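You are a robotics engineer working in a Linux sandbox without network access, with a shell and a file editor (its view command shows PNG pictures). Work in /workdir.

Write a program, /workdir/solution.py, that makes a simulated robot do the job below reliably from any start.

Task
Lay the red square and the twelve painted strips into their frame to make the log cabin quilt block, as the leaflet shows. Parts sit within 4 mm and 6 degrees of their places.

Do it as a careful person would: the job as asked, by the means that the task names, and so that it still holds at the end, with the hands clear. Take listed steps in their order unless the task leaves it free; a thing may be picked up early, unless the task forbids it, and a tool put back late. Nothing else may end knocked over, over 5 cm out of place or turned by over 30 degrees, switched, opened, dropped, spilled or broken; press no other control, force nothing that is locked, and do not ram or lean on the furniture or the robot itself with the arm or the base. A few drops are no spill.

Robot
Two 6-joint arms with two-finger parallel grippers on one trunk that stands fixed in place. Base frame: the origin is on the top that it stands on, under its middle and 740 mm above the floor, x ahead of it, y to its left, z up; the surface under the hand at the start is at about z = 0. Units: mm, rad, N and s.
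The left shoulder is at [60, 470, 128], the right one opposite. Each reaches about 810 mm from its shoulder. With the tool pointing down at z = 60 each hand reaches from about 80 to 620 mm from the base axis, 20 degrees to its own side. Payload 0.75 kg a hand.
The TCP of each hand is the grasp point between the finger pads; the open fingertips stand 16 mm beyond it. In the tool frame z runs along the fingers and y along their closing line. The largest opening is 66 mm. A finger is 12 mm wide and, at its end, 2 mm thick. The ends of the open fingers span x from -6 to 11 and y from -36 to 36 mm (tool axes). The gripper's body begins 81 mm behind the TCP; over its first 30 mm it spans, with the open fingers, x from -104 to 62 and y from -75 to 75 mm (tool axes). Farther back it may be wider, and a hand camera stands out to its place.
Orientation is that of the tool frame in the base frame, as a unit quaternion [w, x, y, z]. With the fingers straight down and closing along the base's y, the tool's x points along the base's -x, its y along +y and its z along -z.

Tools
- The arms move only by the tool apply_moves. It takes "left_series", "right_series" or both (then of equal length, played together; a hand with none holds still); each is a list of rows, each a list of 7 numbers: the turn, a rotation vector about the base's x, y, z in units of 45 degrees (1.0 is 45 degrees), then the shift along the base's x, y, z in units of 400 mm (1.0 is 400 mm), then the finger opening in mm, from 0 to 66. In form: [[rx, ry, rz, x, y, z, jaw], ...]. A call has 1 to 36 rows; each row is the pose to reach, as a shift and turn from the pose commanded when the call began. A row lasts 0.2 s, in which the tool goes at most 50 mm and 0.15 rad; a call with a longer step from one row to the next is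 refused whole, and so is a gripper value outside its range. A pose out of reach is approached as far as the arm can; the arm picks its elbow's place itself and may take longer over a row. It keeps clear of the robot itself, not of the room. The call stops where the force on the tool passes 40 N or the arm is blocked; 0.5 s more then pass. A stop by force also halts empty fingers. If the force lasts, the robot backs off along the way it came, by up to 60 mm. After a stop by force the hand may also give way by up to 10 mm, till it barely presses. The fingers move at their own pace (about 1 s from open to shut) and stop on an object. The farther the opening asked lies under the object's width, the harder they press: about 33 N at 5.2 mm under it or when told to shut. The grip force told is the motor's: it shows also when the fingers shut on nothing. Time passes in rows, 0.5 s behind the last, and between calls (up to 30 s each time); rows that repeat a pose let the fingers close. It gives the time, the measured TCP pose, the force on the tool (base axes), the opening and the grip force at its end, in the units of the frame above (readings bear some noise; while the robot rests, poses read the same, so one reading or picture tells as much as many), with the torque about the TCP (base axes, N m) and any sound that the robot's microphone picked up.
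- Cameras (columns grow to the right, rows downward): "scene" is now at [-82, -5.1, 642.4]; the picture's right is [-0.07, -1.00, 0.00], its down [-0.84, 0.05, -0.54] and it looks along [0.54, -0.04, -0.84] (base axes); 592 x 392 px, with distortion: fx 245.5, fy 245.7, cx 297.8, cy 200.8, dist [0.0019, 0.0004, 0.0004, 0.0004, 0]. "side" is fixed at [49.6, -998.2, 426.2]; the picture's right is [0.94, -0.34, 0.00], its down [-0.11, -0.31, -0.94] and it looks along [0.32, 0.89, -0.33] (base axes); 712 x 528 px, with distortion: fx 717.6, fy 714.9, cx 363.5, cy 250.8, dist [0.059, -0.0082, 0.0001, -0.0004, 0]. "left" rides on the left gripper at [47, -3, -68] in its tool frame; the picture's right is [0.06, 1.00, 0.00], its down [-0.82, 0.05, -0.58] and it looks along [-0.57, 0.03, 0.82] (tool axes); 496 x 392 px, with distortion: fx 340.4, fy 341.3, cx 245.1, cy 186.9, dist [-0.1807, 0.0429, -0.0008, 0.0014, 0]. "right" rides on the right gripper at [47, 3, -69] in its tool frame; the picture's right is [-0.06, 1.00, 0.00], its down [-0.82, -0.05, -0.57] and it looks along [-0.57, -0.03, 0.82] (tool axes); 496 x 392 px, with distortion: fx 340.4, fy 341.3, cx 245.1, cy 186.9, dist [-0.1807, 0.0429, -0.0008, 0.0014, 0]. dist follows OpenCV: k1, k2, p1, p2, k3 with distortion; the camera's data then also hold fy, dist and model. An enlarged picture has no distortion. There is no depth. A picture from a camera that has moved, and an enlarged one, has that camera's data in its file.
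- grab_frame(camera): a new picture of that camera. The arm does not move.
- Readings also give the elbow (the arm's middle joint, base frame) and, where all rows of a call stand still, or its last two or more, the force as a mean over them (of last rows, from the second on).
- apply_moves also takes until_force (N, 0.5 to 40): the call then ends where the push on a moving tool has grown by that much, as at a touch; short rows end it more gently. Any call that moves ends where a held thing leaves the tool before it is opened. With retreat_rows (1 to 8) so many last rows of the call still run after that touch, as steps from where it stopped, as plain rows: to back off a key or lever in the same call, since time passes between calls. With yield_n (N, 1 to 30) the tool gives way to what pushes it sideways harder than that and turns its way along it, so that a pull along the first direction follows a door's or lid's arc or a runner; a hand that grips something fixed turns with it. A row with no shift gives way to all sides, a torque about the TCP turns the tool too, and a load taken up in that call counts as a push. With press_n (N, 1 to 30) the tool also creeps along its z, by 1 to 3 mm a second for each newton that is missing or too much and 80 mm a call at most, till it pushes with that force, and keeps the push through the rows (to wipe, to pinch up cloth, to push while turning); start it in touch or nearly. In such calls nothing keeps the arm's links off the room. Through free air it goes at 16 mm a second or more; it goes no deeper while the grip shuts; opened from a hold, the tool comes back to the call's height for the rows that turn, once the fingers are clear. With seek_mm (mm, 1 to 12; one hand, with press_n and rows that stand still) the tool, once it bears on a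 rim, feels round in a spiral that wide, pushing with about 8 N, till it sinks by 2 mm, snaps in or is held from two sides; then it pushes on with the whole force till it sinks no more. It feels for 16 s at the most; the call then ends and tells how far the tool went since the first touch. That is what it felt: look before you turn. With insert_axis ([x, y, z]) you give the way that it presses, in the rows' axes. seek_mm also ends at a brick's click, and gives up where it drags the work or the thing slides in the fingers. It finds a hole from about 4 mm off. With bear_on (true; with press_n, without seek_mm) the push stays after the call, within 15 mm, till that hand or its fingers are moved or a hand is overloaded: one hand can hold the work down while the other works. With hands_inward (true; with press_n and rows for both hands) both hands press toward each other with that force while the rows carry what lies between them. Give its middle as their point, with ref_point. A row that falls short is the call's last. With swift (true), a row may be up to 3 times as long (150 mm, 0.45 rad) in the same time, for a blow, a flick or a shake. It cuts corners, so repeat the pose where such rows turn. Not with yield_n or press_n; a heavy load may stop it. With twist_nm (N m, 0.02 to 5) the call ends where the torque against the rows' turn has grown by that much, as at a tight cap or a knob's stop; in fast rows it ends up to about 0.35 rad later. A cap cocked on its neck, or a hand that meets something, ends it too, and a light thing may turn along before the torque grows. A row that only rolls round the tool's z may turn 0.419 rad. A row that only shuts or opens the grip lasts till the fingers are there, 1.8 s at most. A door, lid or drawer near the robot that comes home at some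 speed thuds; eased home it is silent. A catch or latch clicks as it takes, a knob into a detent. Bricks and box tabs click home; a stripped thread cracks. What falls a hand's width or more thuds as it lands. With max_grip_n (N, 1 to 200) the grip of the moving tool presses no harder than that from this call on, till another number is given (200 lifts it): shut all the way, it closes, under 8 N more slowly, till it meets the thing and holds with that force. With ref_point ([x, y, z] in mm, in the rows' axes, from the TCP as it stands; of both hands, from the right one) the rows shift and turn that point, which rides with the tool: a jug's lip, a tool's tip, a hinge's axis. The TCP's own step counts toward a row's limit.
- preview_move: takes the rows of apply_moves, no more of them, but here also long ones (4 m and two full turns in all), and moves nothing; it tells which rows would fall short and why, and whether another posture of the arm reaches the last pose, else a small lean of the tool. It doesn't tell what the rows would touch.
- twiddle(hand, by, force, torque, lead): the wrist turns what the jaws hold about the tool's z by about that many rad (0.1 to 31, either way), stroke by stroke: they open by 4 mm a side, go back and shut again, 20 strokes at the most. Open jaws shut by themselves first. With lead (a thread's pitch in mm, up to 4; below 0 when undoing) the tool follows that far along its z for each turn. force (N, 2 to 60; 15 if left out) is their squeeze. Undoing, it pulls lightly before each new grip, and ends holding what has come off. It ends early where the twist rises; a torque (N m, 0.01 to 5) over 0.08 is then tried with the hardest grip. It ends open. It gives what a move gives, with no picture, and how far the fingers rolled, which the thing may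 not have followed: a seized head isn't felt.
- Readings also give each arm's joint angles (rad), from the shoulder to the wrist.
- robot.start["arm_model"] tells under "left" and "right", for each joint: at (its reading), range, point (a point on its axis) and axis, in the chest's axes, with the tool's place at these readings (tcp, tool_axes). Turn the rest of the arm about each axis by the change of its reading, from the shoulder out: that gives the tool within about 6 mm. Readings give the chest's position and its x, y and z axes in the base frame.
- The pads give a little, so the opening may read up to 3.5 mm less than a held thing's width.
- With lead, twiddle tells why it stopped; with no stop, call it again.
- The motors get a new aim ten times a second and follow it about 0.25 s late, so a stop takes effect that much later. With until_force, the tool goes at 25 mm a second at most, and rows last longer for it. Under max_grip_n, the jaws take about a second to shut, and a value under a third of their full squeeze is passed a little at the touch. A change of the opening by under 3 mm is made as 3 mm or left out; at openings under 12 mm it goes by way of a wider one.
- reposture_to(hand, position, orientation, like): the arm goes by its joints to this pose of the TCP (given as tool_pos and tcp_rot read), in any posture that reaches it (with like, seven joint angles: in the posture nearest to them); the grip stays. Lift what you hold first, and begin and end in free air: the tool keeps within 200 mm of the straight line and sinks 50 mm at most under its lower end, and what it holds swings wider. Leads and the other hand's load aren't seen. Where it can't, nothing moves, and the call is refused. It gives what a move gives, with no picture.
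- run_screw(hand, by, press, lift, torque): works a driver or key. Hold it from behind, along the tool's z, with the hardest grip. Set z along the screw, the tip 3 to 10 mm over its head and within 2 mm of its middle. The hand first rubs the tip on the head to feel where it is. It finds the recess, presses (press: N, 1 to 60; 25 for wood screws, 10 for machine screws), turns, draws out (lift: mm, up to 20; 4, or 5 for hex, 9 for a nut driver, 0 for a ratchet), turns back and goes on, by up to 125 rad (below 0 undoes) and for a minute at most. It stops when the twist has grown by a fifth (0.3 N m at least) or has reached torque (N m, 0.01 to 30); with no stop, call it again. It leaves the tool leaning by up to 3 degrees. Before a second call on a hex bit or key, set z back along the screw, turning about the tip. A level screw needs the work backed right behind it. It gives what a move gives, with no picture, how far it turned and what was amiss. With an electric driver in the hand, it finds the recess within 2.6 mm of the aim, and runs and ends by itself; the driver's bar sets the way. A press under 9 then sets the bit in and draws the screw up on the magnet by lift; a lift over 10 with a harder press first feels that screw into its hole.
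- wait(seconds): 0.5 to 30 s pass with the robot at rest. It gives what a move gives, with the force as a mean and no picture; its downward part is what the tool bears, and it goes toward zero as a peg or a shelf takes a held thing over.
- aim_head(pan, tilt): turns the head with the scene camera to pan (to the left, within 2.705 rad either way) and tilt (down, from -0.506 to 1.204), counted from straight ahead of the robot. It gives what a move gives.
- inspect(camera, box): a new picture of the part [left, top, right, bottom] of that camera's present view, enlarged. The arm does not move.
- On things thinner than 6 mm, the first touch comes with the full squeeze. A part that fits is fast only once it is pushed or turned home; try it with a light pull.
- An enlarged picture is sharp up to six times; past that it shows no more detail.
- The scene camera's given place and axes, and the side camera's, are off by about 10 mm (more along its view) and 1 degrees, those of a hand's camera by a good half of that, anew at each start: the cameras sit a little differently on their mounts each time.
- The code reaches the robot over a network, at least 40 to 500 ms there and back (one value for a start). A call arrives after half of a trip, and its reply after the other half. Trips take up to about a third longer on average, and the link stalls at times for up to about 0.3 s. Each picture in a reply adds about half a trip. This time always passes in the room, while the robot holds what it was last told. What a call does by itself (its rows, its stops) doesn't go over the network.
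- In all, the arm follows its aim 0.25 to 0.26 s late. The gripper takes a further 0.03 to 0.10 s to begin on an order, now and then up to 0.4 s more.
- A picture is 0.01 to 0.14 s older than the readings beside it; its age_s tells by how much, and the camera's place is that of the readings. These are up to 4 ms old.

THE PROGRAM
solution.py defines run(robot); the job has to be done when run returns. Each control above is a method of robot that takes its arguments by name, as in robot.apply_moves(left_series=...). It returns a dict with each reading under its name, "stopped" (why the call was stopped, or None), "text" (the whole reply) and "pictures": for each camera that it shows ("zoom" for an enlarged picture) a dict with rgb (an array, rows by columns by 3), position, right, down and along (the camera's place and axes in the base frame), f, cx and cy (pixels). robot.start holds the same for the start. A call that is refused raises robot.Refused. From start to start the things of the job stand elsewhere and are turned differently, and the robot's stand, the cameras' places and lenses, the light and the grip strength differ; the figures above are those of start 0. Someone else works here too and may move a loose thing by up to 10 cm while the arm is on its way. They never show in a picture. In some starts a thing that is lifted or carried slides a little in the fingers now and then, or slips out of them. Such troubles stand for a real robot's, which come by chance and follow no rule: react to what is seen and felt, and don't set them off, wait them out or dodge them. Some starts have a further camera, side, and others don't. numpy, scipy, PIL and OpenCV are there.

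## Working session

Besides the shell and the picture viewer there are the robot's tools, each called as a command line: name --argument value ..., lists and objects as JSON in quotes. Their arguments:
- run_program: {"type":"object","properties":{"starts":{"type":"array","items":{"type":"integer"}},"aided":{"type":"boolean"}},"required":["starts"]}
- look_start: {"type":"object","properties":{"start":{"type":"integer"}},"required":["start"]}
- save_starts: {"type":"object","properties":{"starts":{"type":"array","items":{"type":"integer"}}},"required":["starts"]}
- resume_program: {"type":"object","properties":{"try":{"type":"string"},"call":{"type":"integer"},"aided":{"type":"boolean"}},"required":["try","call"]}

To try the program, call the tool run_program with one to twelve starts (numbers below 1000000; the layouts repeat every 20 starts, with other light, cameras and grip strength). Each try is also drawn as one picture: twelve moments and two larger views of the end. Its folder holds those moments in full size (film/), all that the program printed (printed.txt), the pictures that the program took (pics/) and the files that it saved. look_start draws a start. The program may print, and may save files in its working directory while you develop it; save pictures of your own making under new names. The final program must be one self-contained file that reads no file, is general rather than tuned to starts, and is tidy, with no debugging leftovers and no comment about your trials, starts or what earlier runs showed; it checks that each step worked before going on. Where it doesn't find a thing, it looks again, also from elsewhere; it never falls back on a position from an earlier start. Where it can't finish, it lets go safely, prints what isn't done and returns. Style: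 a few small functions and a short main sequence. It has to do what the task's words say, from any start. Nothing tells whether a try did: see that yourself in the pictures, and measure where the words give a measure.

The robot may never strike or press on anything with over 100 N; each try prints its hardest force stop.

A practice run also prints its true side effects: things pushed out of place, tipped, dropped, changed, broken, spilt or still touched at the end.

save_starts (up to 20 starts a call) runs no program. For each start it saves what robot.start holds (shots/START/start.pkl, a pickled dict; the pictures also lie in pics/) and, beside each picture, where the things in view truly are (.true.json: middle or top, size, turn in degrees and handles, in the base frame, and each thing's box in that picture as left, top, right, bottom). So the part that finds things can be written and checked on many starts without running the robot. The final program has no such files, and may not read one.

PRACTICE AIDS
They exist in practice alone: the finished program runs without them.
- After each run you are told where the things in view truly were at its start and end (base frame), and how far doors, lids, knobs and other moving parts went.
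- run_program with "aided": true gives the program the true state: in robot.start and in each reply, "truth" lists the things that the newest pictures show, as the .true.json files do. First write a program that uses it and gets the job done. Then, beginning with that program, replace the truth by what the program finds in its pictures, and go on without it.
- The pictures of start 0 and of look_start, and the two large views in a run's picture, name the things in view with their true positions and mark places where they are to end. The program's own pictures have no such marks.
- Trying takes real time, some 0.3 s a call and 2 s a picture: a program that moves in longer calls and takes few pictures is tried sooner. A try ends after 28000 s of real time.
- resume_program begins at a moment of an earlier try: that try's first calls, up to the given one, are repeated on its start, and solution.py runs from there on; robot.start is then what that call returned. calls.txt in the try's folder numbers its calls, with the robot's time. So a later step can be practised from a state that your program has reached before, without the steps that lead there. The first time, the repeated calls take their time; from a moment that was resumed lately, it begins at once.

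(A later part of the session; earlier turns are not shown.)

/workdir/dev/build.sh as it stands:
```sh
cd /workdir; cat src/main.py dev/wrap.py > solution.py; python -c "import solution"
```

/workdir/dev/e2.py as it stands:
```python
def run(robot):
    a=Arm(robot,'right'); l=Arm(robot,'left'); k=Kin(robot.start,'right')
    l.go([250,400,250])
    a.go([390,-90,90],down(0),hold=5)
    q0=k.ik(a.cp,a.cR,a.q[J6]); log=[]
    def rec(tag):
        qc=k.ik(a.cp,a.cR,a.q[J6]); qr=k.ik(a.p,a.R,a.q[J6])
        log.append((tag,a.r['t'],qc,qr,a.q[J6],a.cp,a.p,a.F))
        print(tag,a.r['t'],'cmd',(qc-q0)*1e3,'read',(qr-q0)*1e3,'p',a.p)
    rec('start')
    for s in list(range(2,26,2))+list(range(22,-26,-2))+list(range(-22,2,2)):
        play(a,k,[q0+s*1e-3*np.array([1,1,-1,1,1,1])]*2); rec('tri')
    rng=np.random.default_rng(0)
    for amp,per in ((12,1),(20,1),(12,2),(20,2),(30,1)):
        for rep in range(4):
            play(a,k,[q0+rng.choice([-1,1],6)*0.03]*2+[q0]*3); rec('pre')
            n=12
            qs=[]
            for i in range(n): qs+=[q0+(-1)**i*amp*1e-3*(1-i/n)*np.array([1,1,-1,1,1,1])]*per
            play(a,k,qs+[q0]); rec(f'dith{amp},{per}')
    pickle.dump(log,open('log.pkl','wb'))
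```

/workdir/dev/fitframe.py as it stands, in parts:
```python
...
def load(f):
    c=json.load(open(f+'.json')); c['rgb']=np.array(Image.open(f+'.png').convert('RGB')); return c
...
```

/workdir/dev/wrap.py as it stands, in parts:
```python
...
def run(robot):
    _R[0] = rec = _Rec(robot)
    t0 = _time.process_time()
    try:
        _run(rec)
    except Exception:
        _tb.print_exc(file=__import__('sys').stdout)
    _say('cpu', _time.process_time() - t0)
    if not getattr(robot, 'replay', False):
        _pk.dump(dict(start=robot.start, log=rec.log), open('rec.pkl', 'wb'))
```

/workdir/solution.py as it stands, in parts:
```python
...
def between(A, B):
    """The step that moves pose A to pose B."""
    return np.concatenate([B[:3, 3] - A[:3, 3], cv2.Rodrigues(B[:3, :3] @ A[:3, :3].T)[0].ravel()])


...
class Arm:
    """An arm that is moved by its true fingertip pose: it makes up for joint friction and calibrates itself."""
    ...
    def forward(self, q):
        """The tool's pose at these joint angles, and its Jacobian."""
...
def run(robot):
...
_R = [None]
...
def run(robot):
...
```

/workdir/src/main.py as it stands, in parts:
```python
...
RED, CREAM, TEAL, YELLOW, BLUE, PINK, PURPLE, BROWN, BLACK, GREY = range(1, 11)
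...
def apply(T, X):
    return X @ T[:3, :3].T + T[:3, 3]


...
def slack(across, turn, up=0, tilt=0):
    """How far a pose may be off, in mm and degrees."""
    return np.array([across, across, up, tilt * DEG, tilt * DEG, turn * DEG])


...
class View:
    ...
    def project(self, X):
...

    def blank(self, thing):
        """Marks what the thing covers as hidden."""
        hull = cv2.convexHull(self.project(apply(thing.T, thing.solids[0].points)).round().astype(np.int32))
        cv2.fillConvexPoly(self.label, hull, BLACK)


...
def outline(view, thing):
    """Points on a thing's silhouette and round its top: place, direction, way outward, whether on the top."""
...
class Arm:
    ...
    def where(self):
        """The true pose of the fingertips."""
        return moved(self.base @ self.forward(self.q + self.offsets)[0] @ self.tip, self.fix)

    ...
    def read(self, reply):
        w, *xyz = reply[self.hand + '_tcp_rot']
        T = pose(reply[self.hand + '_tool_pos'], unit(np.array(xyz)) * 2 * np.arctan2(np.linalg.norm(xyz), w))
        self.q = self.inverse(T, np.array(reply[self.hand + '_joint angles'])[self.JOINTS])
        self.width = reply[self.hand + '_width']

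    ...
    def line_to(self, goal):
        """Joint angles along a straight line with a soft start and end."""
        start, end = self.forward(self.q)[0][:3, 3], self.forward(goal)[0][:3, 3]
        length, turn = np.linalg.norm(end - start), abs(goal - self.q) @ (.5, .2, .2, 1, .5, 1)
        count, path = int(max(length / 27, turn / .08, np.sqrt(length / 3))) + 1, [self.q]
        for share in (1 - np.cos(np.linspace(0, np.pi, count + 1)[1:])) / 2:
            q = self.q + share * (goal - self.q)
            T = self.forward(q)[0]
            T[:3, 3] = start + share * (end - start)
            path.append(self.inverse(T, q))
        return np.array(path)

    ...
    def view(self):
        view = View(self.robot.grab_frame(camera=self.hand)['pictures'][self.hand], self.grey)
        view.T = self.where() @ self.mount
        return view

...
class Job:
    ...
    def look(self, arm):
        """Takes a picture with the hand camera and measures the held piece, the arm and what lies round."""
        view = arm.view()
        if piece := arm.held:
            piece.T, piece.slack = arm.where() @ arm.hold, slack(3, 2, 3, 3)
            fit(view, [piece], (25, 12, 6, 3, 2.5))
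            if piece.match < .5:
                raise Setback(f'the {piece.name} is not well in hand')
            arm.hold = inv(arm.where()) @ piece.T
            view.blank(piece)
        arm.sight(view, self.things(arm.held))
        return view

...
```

run_program --starts '[0]' --aided true

```text
start 0: the program ran to its end; ended at 164 s after 70 calls; force stops 0; side effects: cabin log1 is still touched; picture: runs/008_start0/film.png
truly, at the start (base frame, mm): quilt block frame middle [390.0, -90.0, 23.0], turned 90.0 degrees; center square middle [280.0, 235.0, 21.0], turned 137.0 degrees; short cream strip middle [294.0, -331.0, 21.0], turned -93.0 degrees; long cream strip middle [253.0, 299.0, 21.0], turned 164.0 degrees; short teal strip middle [203.0, -69.0, 21.0], turned -32.0 degrees; long teal strip middle [461.0, -518.0, 21.0], turned 39.0 degrees; short yellow strip middle [495.0, 76.0, 21.0], turned -22.0 degrees; long yellow strip middle [334.0, -265.0, 21.0], turned -90.0 degrees; short blue strip middle [435.0, 135.0, 21.0], turned -178.0 degrees; long blue strip middle [400.0, -375.0, 21.0], turned -167.0 degrees; short pink strip middle [479.0, 218.0, 21.0], turned -49.0 degrees; long pink strip middle [450.0, -315.0, 21.0], turned 179.0 degrees; short purple strip middle [348.0, 332.0, 21.0], turned 99.0 degrees; long purple strip middle [405.0, -425.0, 21.0], turned 179.0 degrees; barn quilt project board middle [375.0, -90.0, 7.0], turned -90.0 degrees; log cabin leaflet middle [690.0, -90.0, 133.0], turned -90.0 degrees
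truly, at the end (base frame, mm): quilt block frame middle [390.0, -90.0, 23.0], turned 90.0 degrees; center square middle [389.0, -91.0, 32.0], turned -89.0 degrees; short cream strip middle [387.0, -127.0, 70.0], turned -180.0 degrees; long cream strip middle [253.0, 299.0, 21.0], turned 164.0 degrees; short teal strip middle [203.0, -69.0, 21.0], turned -32.0 degrees; long teal strip middle [461.0, -518.0, 21.0], turned 39.0 degrees; short yellow strip middle [495.0, 76.0, 21.0], turned -22.0 degrees; long yellow strip middle [334.0, -265.0, 21.0], turned -90.0 degrees; short blue strip middle [435.0, 135.0, 21.0], turned -178.0 degrees; long blue strip middle [400.0, -375.0, 21.0], turned -167.0 degrees; short pink strip middle [479.0, 218.0, 21.0], turned -49.0 degrees; long pink strip middle [450.0, -315.0, 21.0], turned 179.0 degrees; short purple strip middle [348.0, 332.0, 21.0], turned 99.0 degrees; long purple strip middle [405.0, -425.0, 21.0], turned 179.0 degrees; barn quilt project board middle [375.0, -90.0, 7.0], turned -90.0 degrees; log cabin leaflet middle [690.0, -90.0, 133.0], turned -90.0 degrees
truly, parts that move: dress form turns from 0 (shut) to 360 (open) degrees: -0 at the start, -0 to -0 on the way, -0 at the end
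 ] 0.5 tilt 0 m0.94 red s[-0.5 -1.7 -0.   0.5]
[60 142s]   sight right True at [ 359.5 -129.   149.5] innov [ 0.5  0.1 -0.3  0.  -0.  -0. ] fix [ 0.1  0.  -0.2  0.  -0.  -0. ] frame:250/0.98 red s:92/0.92 syel:120/0.97 sblu:90/0.99 spin:104/0.87 spur:5/1.00
[60 142s] BLOCK frame [397.3 -90.8  23. ] 0.5 tilt 0 m0.98 red s[-0.4 -1.3 -0.   0.8]
[62 148s]   sight right True at [ 310.8 -327.4   88.5] innov [ 0.8 -0.   0.1 -0.4  0.2  0. ] fix [-0.  -0.3 -0.1 -0.2  0.1 -0. ] frame:222/0.99 red s:91/0.92 scre:46/1.00 stea:75/0.97 lyel:144/0.99 lblu:19/1.00 lpin:62/0.95
[63 150s]     move right [ 302.8 -333.1   36. ] n 1 err [ 0.6 -0.8 -0.5  0.1  0.1 -0.1]
[65 153s]     move right [ 302.8 -333.1   22. ] n 2 err [-0.1 -0.4  1.5  0.2 -0.2  0.1]
[66 154s]     jaw 0 20.5
[67 156s] PICKED right scre [ 302.8 -333.1   20.5] 87.1 tilt 0 m1.00 grip [0.  0.  1.5] lean 0 hold [-0.6  0.   3.1]
the short cream strip is not well in hand
Traceback (most recent call last):
  File "solution.py", line 835, in run
    job.bring(piece)
    ~~~~~~~~~^^^^^^^
  File "solution.py", line 818, in bring
    self.lay(arm)
    ~~~~~~~~^^^^^
  File "solution.py", line 784, in lay
    self.look(arm)
    ~~~~~~~~~^^^^^
  File "solution.py", line 695, in look
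    raise Setback(f'the {piece.name} is not well in hand')
<run_path>.Setback: the short cream strip is not well in hand

During handling of the above exception, another exception occurred:

Traceback (most recent call last):
  File "solution.py", line 907, in run
    _run(rec)
    ~~~~^^^^^
  File "solution.py", line 841, in run
    job.put_aside(arm)
    ~~~~~~~~~~~~~^^^^^
  File "solution.py", line 769, in put_aside
    arm.move(at_height(target @ inv(arm.hold), CRUISE))
    ~~~~~~~~^^^^^^^^^^^^^^^^^^^^^^^^^^^^^^^^^^^^^^^^^^^
  File "solution.py", line 874, in new
    out = old(self, *a, **k)
  File "solution.py", line 540, in move
    self.step_to(goal)
    ~~~~~~~~~~~~^^^^^^
  File "solution.py", line 532, in step_to
    self.play([*aims, aims[-1]])
    ~~~~~~~~~^^^^^^^^^^^^^^^^^^^
  File "solution.py", line 501, in play
    reply = self.robot.apply_moves(**{self.hand + '_series': rows})
  File "solution.py", line 859, in call
    r = getattr(s.robot, name)(**kw)
Refused: row 8 steps farther than a row can; nothing moved
[69 163s] cpu 10.063990386
```

```bash
cd /workdir && cut -c1-230 runs/008_start0/printed.txt | head -70; ls runs/008_start0/pics | tr '\n' ' '
```

```text
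[7 11s]   survey frame [397.5 -90.4  23. ] 0.5 tilt 0 m0.95 err [ 7.5 -0.4  0. ]
[7 11s]   survey red s [284.  233.6  20.5] -42.7 tilt 0 m0.86 err [ 4.  -1.4 -0.5]
[7 11s]   survey scre [ 302.6 -332.2   20.5] 87.4 tilt 0 m0.98 err [ 8.6 -1.2 -0.5]
[7 11s]   survey lcre [256.3 297.2  20.5] -16.0 tilt 0 m0.95 err [ 3.3 -1.8 -0.5]
[7 11s]   survey stea [210.9 -70.2  18.3] -31.1 tilt 11 m0.95 err [ 7.9 -1.2 -2.7]
[7 11s]   survey ltea [ 471.7 -518.5   20.5] 39.9 tilt 0 m0.96 err [10.7 -0.5 -0.5]
[7 11s]   survey syel [500.7  76.6  20.5] -21.3 tilt 0 m0.97 err [ 5.7  0.6 -0.5]
[7 11s]   survey lyel [ 342.3 -265.9   20.5] 90.3 tilt 0 m0.95 err [ 8.3 -0.9 -0.5]
[7 11s]   survey sblu [439.3 135.4  20.9] 3.2 tilt 13 m0.92 err [ 4.3  0.4 -0.1]
[7 11s]   survey lblu [ 409.3 -375.7   20.5] 13.4 tilt 0 m0.98 err [ 9.3 -0.7 -0.5]
[7 11s]   survey spin [483.1 218.1  20.5] 131.5 tilt 0 m0.89 err [ 4.1  0.1 -0.5]
[7 11s]   survey lpin [ 458.8 -315.1   20.5] -1.0 tilt 0 m0.95 err [ 8.8 -0.1 -0.5]
[7 11s]   survey spur [350.9 330.9  20.5] 99.7 tilt 0 m0.98 err [ 2.9 -1.1 -0.5]
[7 11s]   survey lpur [ 414.9 -425.7   20.5] -0.7 tilt 0 m1.00 err [ 9.9 -0.7 -0.5]
[9 21s]   sight left True at [319.4  34.  147.8] innov [ 5.4 -6.2 -0.7 -0.7 -2.   1.8] fix [-0.   0.  -0.1  0.  -0.   0. ] frame:284/0.93 scre:0/0.00 stea:43/0.69 syel:107/0.98 lyel:104/0.92 sblu:28/0.78 lblu:141/0.94 lpin:165/0.8
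[11 28s]   sight left True at [359.2 257.  169.5] innov [-3.  -0.3  3.   0.1  0.4  0.1] fix [-0.1 -0.   0.2  0.   0.  -0. ] lcre:35/1.00 sblu:14/0.64 spin:145/0.96 spur:109/0.73
[14 38s]   sight left True at [316.6  43.6 155.6] innov [-0.4  0.3  0.4 -0.2 -0.1 -0.1] fix [-0.1 -0.   0.2 -0.  -0.  -0.1] frame:182/0.86 scre:46/1.00 stea:90/0.98 ltea:0/0.00 lyel:53/0.56 lblu:47/0.89 lpin:12/1.00 lpur:49/0.91
[17 48s]   sight right True at [ 362.9 -123.5  153.1] innov [ 3.7  2.5  0.2  3.2  0.8 -1.9] fix [-0.1  0.  -0.2  0.   0.   0. ] frame:249/0.99 syel:121/0.98 sblu:64/0.73 spin:104/0.91 spur:37/1.00
[19 55s]   sight right True at [ 359.2 -348.   166.4] innov [ 2.9  2.9  2.3 -0.2  0.1 -0. ] fix [ 0.   0.1  0.1 -0.  -0.   0. ] scre:13/1.00 ltea:116/1.00 lblu:146/0.99 lpin:105/0.92 lpur:181/0.99
[22 65s]   sight right True at [ 360.8 -129.9  153.1] innov [-1.2 -1.2  0.  -0.  -0.   0.2] fix [-0.2 -0.1  0.  -0.   0.   0.1] frame:213/1.00 red s:97/0.99 lcre:45/0.98 stea:0/0.00 syel:24/0.89 sblu:104/0.91 spin:81/0.79 spur:114
[25 76s]   sight left True at [312.1  39.8 145.9] innov [ 0.3  0.  -0.2  0.2  0.  -0.1] fix [ 0.   0.1 -0.2  0.1  0.  -0. ] frame:296/0.91 scre:10/0.91 stea:68/0.96 syel:77/0.96 lyel:107/0.82 sblu:47/0.69 lblu:117/0.92 lpin:138/0.
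[25 76s] BLOCK frame [397.5 -90.6  23. ] 0.5 tilt 0 m0.91 
[27 80s]   sight left True at [293.8 226.5  83.8] innov [-0.   0.6  0.4  0.2 -0.1 -0. ] fix [-0.   0.2  0.1  0.1 -0.  -0. ] frame:0/0.00 red s:60/1.00 lcre:17/1.00 sblu:51/0.98 spin:11/0.73 spur:63/1.00
[28 82s]     move left [288.5 229.   36.7] n 1 err [ 0.5  1.  -0.5 -0.1  0.1  0. ]
[29 83s]     move left [288.5 229.   22.7] n 1 err [ 0.3 -0.4 -0.8  0.3  0.4 -0. ]
[30 85s]     jaw 0 42.6
[31 87s] PICKED left red s [283.6 233.5  20.5] -42.4 tilt 0 m1.00 grip [6.6 0.  2.2] lean -20 hold [ 6.7 -0.   0.6]
[34 97s]   sight left True at [393.7 -78.1  73.2] innov [ 0.  -0.6  0.2  0.2  0.2  0. ] fix [-0.1  0.   0.1  0.   0.   0. ] frame:103/0.87 syel:0/0.00
[34 97s]     hold [ 6.6 -0.2  1.6] rot [  0.4 -22.6   0.2] m 50/0.83 w 42.6
[37 102s]     move left [397.6 -79.8  53.1] n 3 err [0.1 0.  0.8 0.  0.2 0.2]
[38 102s]   sight left True at [397.8 -79.6  53.4] innov [ 0.1  0.2 -0.5  0.2  0.   0. ] fix [ 0.   0.1 -0.2  0.1 -0.   0. ] frame:86/0.91
[38 102s]     hold [ 6.6 -0.2  1.6] rot [  0.5 -23.6   0.3] m 52/0.87 w 42.6
[44 109s]     move left [397.5 -80.   43.6] n 6 err [ 0.4  0.1 -2.5 -0.1 -0.1  0.2]
[50 117s]     move left [397.5 -84.3  43.6] n 6 err [-1.7  0.5 -1.9  0.5  0.4  0.1]
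[52 119s]     move left [397.5 -84.   39.5] n 2 err [-0.1  1.  -1.6  0.5  0.  -0.4]
[53 122s]     jaw 54.6 54.6
[57 133s]   sight left True at [319.5  40.6 161.6] innov [ 0.2 -0.  -0.  -0.  -0.1  0. ] fix [ 0.1 -0.   0.  -0.  -0.   0. ] frame:301/0.94 red s:84/0.84 scre:0/0.00 stea:80/1.00 syel:107/1.00 lyel:82/0.62 sblu:69/0.83 lblu:145/0.
[57 133s] BLOCK frame [397.6 -90.3  23. ] 0.5 tilt 0 m0.94 red s[-0.5 -1.7 -0.   0.5]
[60 142s]   sight right True at [ 359.5 -129.   149.5] innov [ 0.5  0.1 -0.3  0.  -0.  -0. ] fix [ 0.1  0.  -0.2  0.  -0.  -0. ] frame:250/0.98 red s:92/0.92 syel:120/0.97 sblu:90/0.99 spin:104/0.87 spur:5/1.00
[60 142s] BLOCK frame [397.3 -90.8  23. ] 0.5 tilt 0 m0.98 red s[-0.4 -1.3 -0.   0.8]
[62 148s]   sight right True at [ 310.8 -327.4   88.5] innov [ 0.8 -0.   0.1 -0.4  0.2  0. ] fix [-0.  -0.3 -0.1 -0.2  0.1 -0. ] frame:222/0.99 red s:91/0.92 scre:46/1.00 stea:75/0.97 lyel:144/0.99 lblu:19/1.00 lpin:62/0.95
[63 150s]     move right [ 302.8 -333.1   36. ] n 1 err [ 0.6 -0.8 -0.5  0.1  0.1 -0.1]
[65 153s]     move right [ 302.8 -333.1   22. ] n 2 err [-0.1 -0.4  1.5  0.2 -0.2  0.1]
[66 154s]     jaw 0 20.5
[67 156s] PICKED right scre [ 302.8 -333.1   20.5] 87.1 tilt 0 m1.00 grip [0.  0.  1.5] lean 0 hold [-0.6  0.   3.1]
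the short cream strip is not well in hand
Traceback (most recent call last):
  File "solution.py", line 835, in run
    job.bring(piece)
    ~~~~~~~~~^^^^^^^
  File "solution.py", line 818, in bring
    self.lay(arm)
    ~~~~~~~~^^^^^
  File "solution.py", line 784, in lay
    self.look(arm)
    ~~~~~~~~~^^^^^
  File "solution.py", line 695, in look
    raise Setback(f'the {piece.name} is not well in hand')
<run_path>.Setback: the short cream strip is not well in hand

During handling of the above exception, another exception occurred:

Traceback (most recent call last):
  File "solution.py", line 907, in run
    _run(rec)
    ~~~~^^^^^
  File "solution.py", line 841, in run
    job.put_aside(arm)
    ~~~~~~~~~~~~~^^^^^
  File "solution.py", line 769, in put_aside
000_left.json 000_left.png 000_right.json 000_right.png 000_scene.json 000_scene.png 000_side.json 000_side.png 005_scene.json 005_scene.png 006_zoom.json 006_zoom.png 007_zoom.json 007_zoom.png 008_zoom.json 008_zoom.png 011_left.json 011_left.png 014_left.json 014_left.png 018_left.json 018_left.png 022_right.json 022_right.png 025_right.json 025_right.png 029_right.json 029_right.png 033_left.json 033_left.png 036_left.json 036_left.png 045_left.json 045_left.png 050_left.json 050_left.png 073_left.json 073_left.png 077_right.json 077_right.png 080_right.json 080_right.png 088_right.json 088_right.png 
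```

```bash
cd /workdir && cat dev/sheet.py; P=runs/008_start0/pics; python dev/sheet.py pics/s.png 3 1 $P/036_left.png $P/045_left.png $P/050_left.png $P/073_left.png $P/080_right.png $P/088_right.png; head -12 runs/008_start0/calls.txt | cut -c1-200
```

```text
import sys
from PIL import Image
out,cols,scale=sys.argv[1],int(sys.argv[2]),float(sys.argv[3]); fs=sys.argv[4:]
ims=[Image.open(f).convert('RGB') for f in fs]
w=max(i.width for i in ims); h=max(i.height for i in ims)
W=Image.new('RGB',(w*cols,h*((len(ims)+cols-1)//cols)))
for k,i in enumerate(ims): W.paste(i,(w*(k%cols),h*(k//cols)))
W.resize((int(W.width*scale),int(W.height*scale)),Image.LANCZOS).save(out)
1 4.8 s apply_moves
2 9.5 s apply_moves
3 10.8 s aim_head
4 11.1 s grab_frame
5 11.5 s inspect
6 11.9 s inspect
7 12.3 s inspect
8 20.9 s apply_moves
9 21.1 s grab_frame
10 28.3 s apply_moves
11 28.5 s grab_frame
12 36.6 s apply_moves
```

View /workdir/pics/s.png

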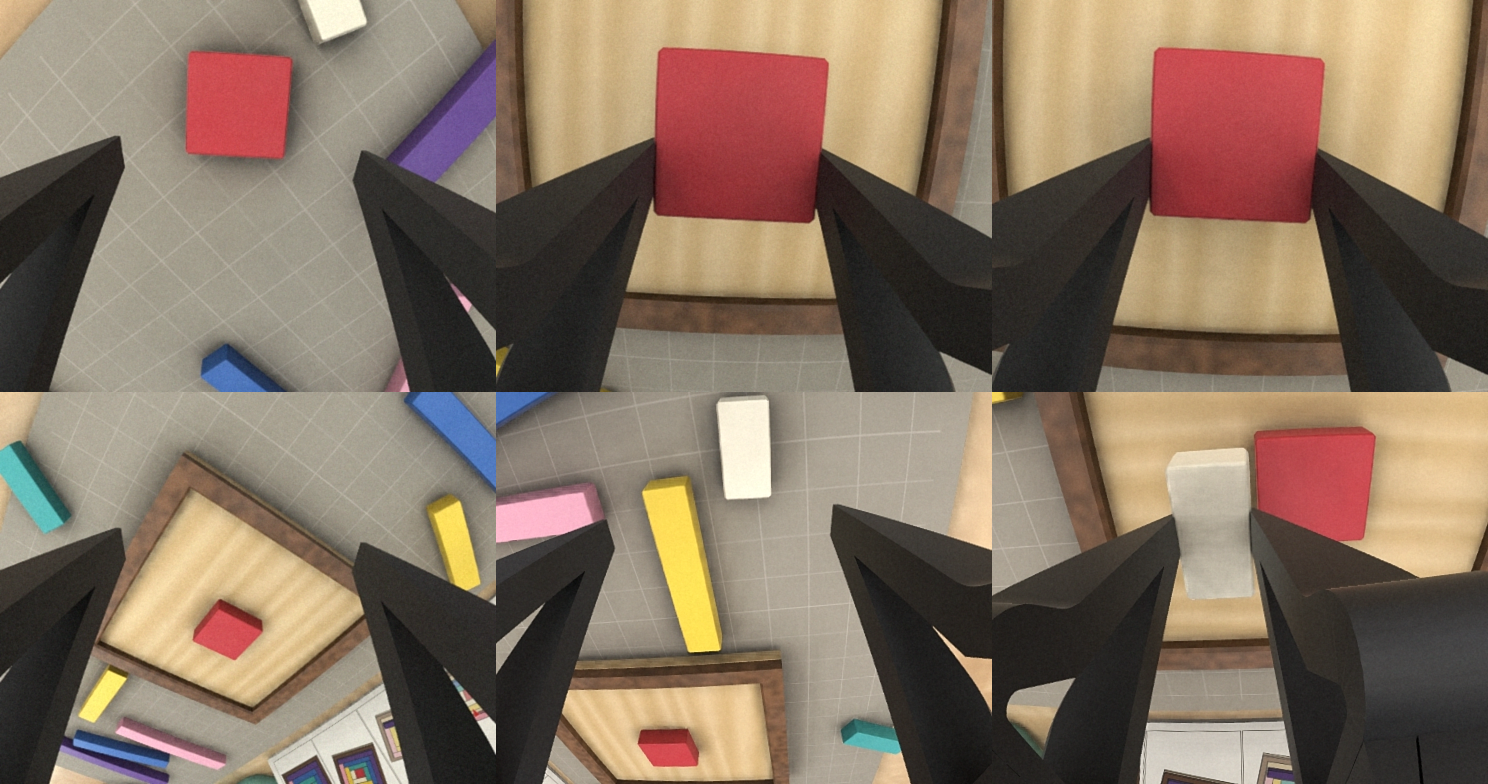

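```bash
cd /workdir && cat > dev/replay.py <<'E'
"""replay a recorded run offline: python dev/replay.py RUN [ncalls]"""
import sys, pickle, glob, json, numpy as np
from PIL import Image
class Done(BaseException): pass
class Replay:
    replay=True
    class Refused(Exception): pass
    def __init__(s, run, stop=10**9, strict=False):
        d=pickle.load(open(f'/workdir/runs/{run}/rec.pkl','rb'))
        s.start,s.log,s.i,s.stop,s.strict=d['start'],d['log'],0,stop,strict
        s.files=sorted([f for f in glob.glob(f'/workdir/runs/{run}/pics/*.png') if not f.split('/')[-1].startswith('000_')], key=lambda f:int(f.split('/')[-1].split('_')[0]))
        s.k=0
    def __getattr__(s,name):
        def call(**kw):
            if s.i>=min(len(s.log),s.stop): raise Done()
            n,k,r=s.log[s.i]; s.i+=1
            if n!=name: print('DIVERGED at',s.i,n,name); raise Done()
            r=dict(r); r['pictures']={c:dict(p) for c,p in r['pictures'].items()}
            for c,p in r['pictures'].items():
                s.last=s.files[s.k]; p['rgb']=np.array(Image.open(s.files[s.k]).convert('RGB')); s.k+=1
            return r
        return call
def picfile(run,call):
    r=Replay(run); k=sum(len(x[2]['pictures']) for x in r.log[:call-1]); return r.files[k]
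if __name__=='__main__':
    sys.path.insert(0,'/workdir'); import solution
    try: solution.run(Replay(sys.argv[1], int(sys.argv[2]) if len(sys.argv)>2 else 10**9))
    except Done: pass
E
cat > dev/c1.py <<'E'
import sys; sys.path[:0]=['/workdir','/workdir/dev']
import solution as S, numpy as np
from replay import *
a,b=int(sys.argv[2]),int(sys.argv[3])
old=S.Arm.step_to
def st(arm,goal):
    q0,aim0=arm.q.copy(),arm.aim.copy(); old(arm,goal)
    n=S._R[0].n
    if a<=n<=b:
        print('#',n,'need',(goal-q0)*1e3,'daim',(arm.aim-aim0)*1e3,'got',(arm.q-q0)*1e3,'q-aim',(arm.q-arm.aim)*1e3, 'err',S.between(arm.forward(goal)[0],arm.forward(arm.q)[0])[:3])
S.Arm.step_to=st
try: S.run(Replay(sys.argv[1],b+1))
except Done: pass
E
python dev/c1.py 008_start0 26 66 | grep '^#'
```

```text
Traceback (most recent call last):
  File "/workdir/dev/c1.py", line 12, in <module>
    try: S.run(Replay(sys.argv[1],b+1))
               ~~~~~~^^^^^^^^^^^^^^^^^
  File "/workdir/dev/replay.py", line 9, in __init__
    d=pickle.load(open(f'/workdir/runs/{run}/rec.pkl','rb'))
                  ~~~~^^^^^^^^^^^^^^^^^^^^^^^^^^^^^^^^^^^^^
FileNotFoundError: [Errno 2] No such file or directory: '/workdir/runs/008_start0/rec.pkl'
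```

```bash
cd /workdir && ls runs/008_start0 runs/005_start0 runs/007_start101; tail -5 runs/008_start0/printed.txt; grep -n "pickle\|dump" dev/e1.py dev/e2.py dev/e3.py | head
```

```text
runs/005_start0:
calls.txt
film
film.png
log.pkl
pics
printed.txt
solution.py

runs/007_start101:
calls.txt
film
film.png
pics
printed.txt
solution.py

runs/008_start0:
calls.txt
film
film.png
pics
printed.txt
solution.py
           ~~~~~~~~~~~~^^
Refused: row 8 steps farther than a row can; nothing moved
[69 163s] cpu 10.063990386
dev/e1.py:30:    pickle.dump(a.log,open('log.pkl','wb'))
dev/e2.py:21:    pickle.dump(log,open('log.pkl','wb'))
dev/e3.py:32:    pickle.dump(dict(log=log,start=robot.start),open('log.pkl','wb'))
```

```bash
cd /workdir && python - <<'E'
s=open('src/main.py').read()
s=s.replace("""    def blank(self, thing):
        \"\"\"Marks what the thing covers as hidden.\"\"\"
        hull = cv2.convexHull(self.project(apply(thing.T, thing.solids[0].points)).round().astype(np.int32))
        cv2.fillConvexPoly(self.label, hull, BLACK)
""","""    def cover(self, thing):
        \"\"\"The pixels within the thing's outline.\"\"\"
        uv = self.project(apply(thing.T, np.concatenate([s.points for s in thing.solids])))
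        return cv2.fillConvexPoly(np.zeros_like(self.label), cv2.convexHull(uv.round().astype(np.int32)), 1) > 0

    def shade(self, thing):
        \"\"\"Takes grey on this thing for cream in the shade.\"\"\"
        self.label[self.cover(thing) & (self.label == GREY)] = CREAM
""")
s=s.replace("""        view = arm.view()
        if piece := arm.held:
            piece.T, piece.slack = arm.where() @ arm.hold, slack(3, 2, 3, 3)
""","""        view = arm.view()
        view.shade(self.frame)
        if piece := arm.held:
            piece.T, piece.slack = arm.where() @ arm.hold, slack(3, 2, 3, 3)
            view.shade(piece)
""")
s=s.replace("view.blank(piece)","view.label[view.cover(piece)] = BLACK")
s=s.replace("""        start, end = self.forward(self.q)[0][:3, 3], self.forward(goal)[0][:3, 3]
        length, turn = np.linalg.norm(end - start), abs(goal - self.q) @ (.5, .2, .2, 1, .5, 1)
""","""        (T, J), end = self.forward(self.q), self.forward(goal)[0][:3, 3]
        start, change = T[:3, 3], goal - self.q
        length, turn = np.linalg.norm(end - start), max(np.linalg.norm(J[3:] @ change), .7 * abs(change).max())
""")
open('src/main.py','w').write(s)
s=open('dev/wrap.py').read()
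s=s.replace("if not getattr(robot, 'replay', False):","if getattr(robot, 'replay', False) is not True:")
open('dev/wrap.py','w').write(s)
E
sh dev/build.sh
```

```text
(no output)
```

run_program --starts '[0]' --aided true

```text
start 0: the program ran to its end; ended at 805 s after 436 calls; force stops 0; side effects: none; picture: runs/009_start0/film.png
truly, at the start (base frame, mm): quilt block frame middle [390.0, -90.0, 23.0], turned 90.0 degrees; center square middle [280.0, 235.0, 21.0], turned 137.0 degrees; short cream strip middle [294.0, -331.0, 21.0], turned -93.0 degrees; long cream strip middle [253.0, 299.0, 21.0], turned 164.0 degrees; short teal strip middle [203.0, -69.0, 21.0], turned -32.0 degrees; long teal strip middle [461.0, -518.0, 21.0], turned 39.0 degrees; short yellow strip middle [495.0, 76.0, 21.0], turned -22.0 degrees; long yellow strip middle [334.0, -265.0, 21.0], turned -90.0 degrees; short blue strip middle [435.0, 135.0, 21.0], turned -178.0 degrees; long blue strip middle [400.0, -375.0, 21.0], turned -167.0 degrees; short pink strip middle [479.0, 218.0, 21.0], turned -49.0 degrees; long pink strip middle [450.0, -315.0, 21.0], turned 179.0 degrees; short purple strip middle [348.0, 332.0, 21.0], turned 99.0 degrees; long purple strip middle [405.0, -425.0, 21.0], turned 179.0 degrees; barn quilt project board middle [375.0, -90.0, 7.0], turned -90.0 degrees; log cabin leaflet middle [690.0, -90.0, 133.0], turned -90.0 degrees
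truly, at the end (base frame, mm): quilt block frame middle [390.0, -90.0, 23.0], turned 90.0 degrees; center square middle [389.0, -91.0, 32.0], turned -90.0 degrees; short cream strip middle [389.0, -124.0, 32.0], turned -180.0 degrees; long cream strip middle [422.0, -101.0, 32.0], turned 90.0 degrees; short teal strip middle [400.0, -57.0, 32.0], turned -180.0 degrees; long teal strip middle [356.0, -89.0, 32.0], turned 90.0 degrees; short yellow strip middle [389.0, -146.0, 32.0], turned -179.0 degrees; long yellow strip middle [444.0, -101.0, 32.0], turned -90.0 degrees; short blue strip middle [399.0, -34.0, 32.0], turned 0.0 degrees; long blue strip middle [334.0, -88.0, 32.0], turned -90.0 degrees; short pink strip middle [388.0, -167.0, 37.0], turned -179.0 degrees; long pink strip middle [467.0, -98.0, 32.0], turned -90.0 degrees; short purple strip middle [127.0, 2.0, 8.0], turned 89.0 degrees; long purple strip middle [405.0, -425.0, 21.0], turned 179.0 degrees; dress form middle [650.0, 620.0, 424.0], turned to -0.0 degrees (shut 0.0, open 360.0); barn quilt project board middle [375.0, -90.0, 7.0], turned -90.0 degrees
truly, parts that move: dress form turns from 0 (shut) to 360 (open) degrees: -0 at the start, -0 to -0 on the way, -0 at the end
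  30.5] 0.4 tilt 0 m0.94 err [ 9.1 -1.3 -1.5]
[428 791s]   survey lblu [342.6 -90.8  30.5] 90.4 tilt 0 m0.93 err [ 8.6 -2.8 -1.5]
[428 791s]   survey spin [ 398.2 -167.4   30.5] -179.6 tilt 0 m0.92 err [10.2 -0.4 -6.5]
[428 791s]   survey lpin [ 474.7 -100.8   30.5] -89.6 tilt 0 m0.96 err [ 7.7 -2.8 -1.5]
[428 791s]   survey spur [132.6  -0.5   7.5] 89.7 tilt 0 m0.99 err [ 5.6 -2.5 -0.5]
[428 791s]   survey lpur [ 415.  -425.8   20.5] -0.7 tilt 0 m1.00 err [10.  -0.8 -0.5]
[430 797s]   sight right True at [ 359.2 -125.3  149.4] innov [ 0.4  0.1  0.1 -0.  -0.  -0.1] fix [ 0.3  0.1  0.1 -0.  -0.  -0.1] frame:183/0.93 red s:51/0.82 scre:38/0.83 lcre:53/0.88 stea:55/0.90 ltea:78/0.86 syel:45/0.75 lyel:71/0.89 sblu:75/0.89 lblu:94/0.90 spin:63/0.89 lpin:94/0.95
[430 797s] BLOCK frame [398.1 -90.7  23. ] 0.5 tilt 0 m0.93 red s[-0.4 -1.7  0.6  0.1] scre[ 0.5  0.8  0.  -0.1] lcre[ 0.3 -1.1 -0.  -0.4] stea[-0.4 -0.5 -0.  -0.5] ltea[1.3 0.7 0.  0.8] syel[ 1.   1.6 -0.9  0.5] lyel[ 0.4 -1.5 -0.  -0.1] sblu[-1.3  1.1 -0.   0.1] lblu[ 1.   1.5  0.  -0.1] spin[1.  0.1 0.  0.7] lpin[-2.8  0.2 -0.  -0.2]
[432 801s]   sight right False at [ 420.  -427.5   81.6] innov [0. 0. 0. 0. 0. 0.] fix [0. 0. 0. 0. 0. 0.] lpur:36/0.43
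the long purple strip is not where it was
[436 804s]   survey frame [397.6 -90.4  23. ] 0.4 tilt 0 m0.77 err [ 7.6 -0.4 -0. ]
[436 804s]   survey red s [397.6 -90.4  30.5] 0.4 tilt 0 m0.82 err [ 8.6  0.6 -1.5]
[436 804s]   survey scre [ 397.8 -123.4   30.5] -179.6 tilt 0 m0.83 err [ 8.8  0.6 -1.5]
[436 804s]   survey lcre [ 430.7 -101.2   30.5] -89.6 tilt 0 m0.88 err [ 8.7 -0.2 -1.5]
[436 804s]   survey stea [408.3 -57.3  30.5] 0.4 tilt 0 m0.90 err [ 8.3 -0.3 -1.5]
[436 804s]   survey ltea [364.6 -90.7  30.5] 90.4 tilt 0 m0.86 err [ 8.6 -1.7 -1.5]
[436 804s]   survey syel [ 398.  -145.4   30.5] -179.6 tilt 0 m0.75 err [ 9.   0.6 -1.5]
[436 804s]   survey lyel [ 452.7 -101.    30.5] -89.6 tilt 0 m0.89 err [ 8.7  0.  -1.5]
[436 804s]   survey sblu [408.1 -35.3  30.5] 0.4 tilt 0 m0.89 err [ 9.1 -1.3 -1.5]
[436 804s]   survey lblu [342.6 -90.9  30.5] 90.4 tilt 0 m0.90 err [ 8.6 -2.9 -1.5]
[436 804s]   survey spin [ 398.2 -167.4   30.5] -179.6 tilt 0 m0.89 err [10.2 -0.4 -6.5]
[436 804s]   survey lpin [ 474.7 -100.8   30.5] -89.6 tilt 0 m0.95 err [ 7.7 -2.8 -1.5]
[436 804s]   survey spur [132.6  -0.5   7.5] 89.7 tilt 0 m0.99 err [ 5.6 -2.5 -0.5]
[436 804s]   survey lpur [ 415.1 -425.8   20.5] -0.7 tilt 0 m1.00 err [10.1 -0.8 -0.5]
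[436 804s] cpu 41.335971955
```

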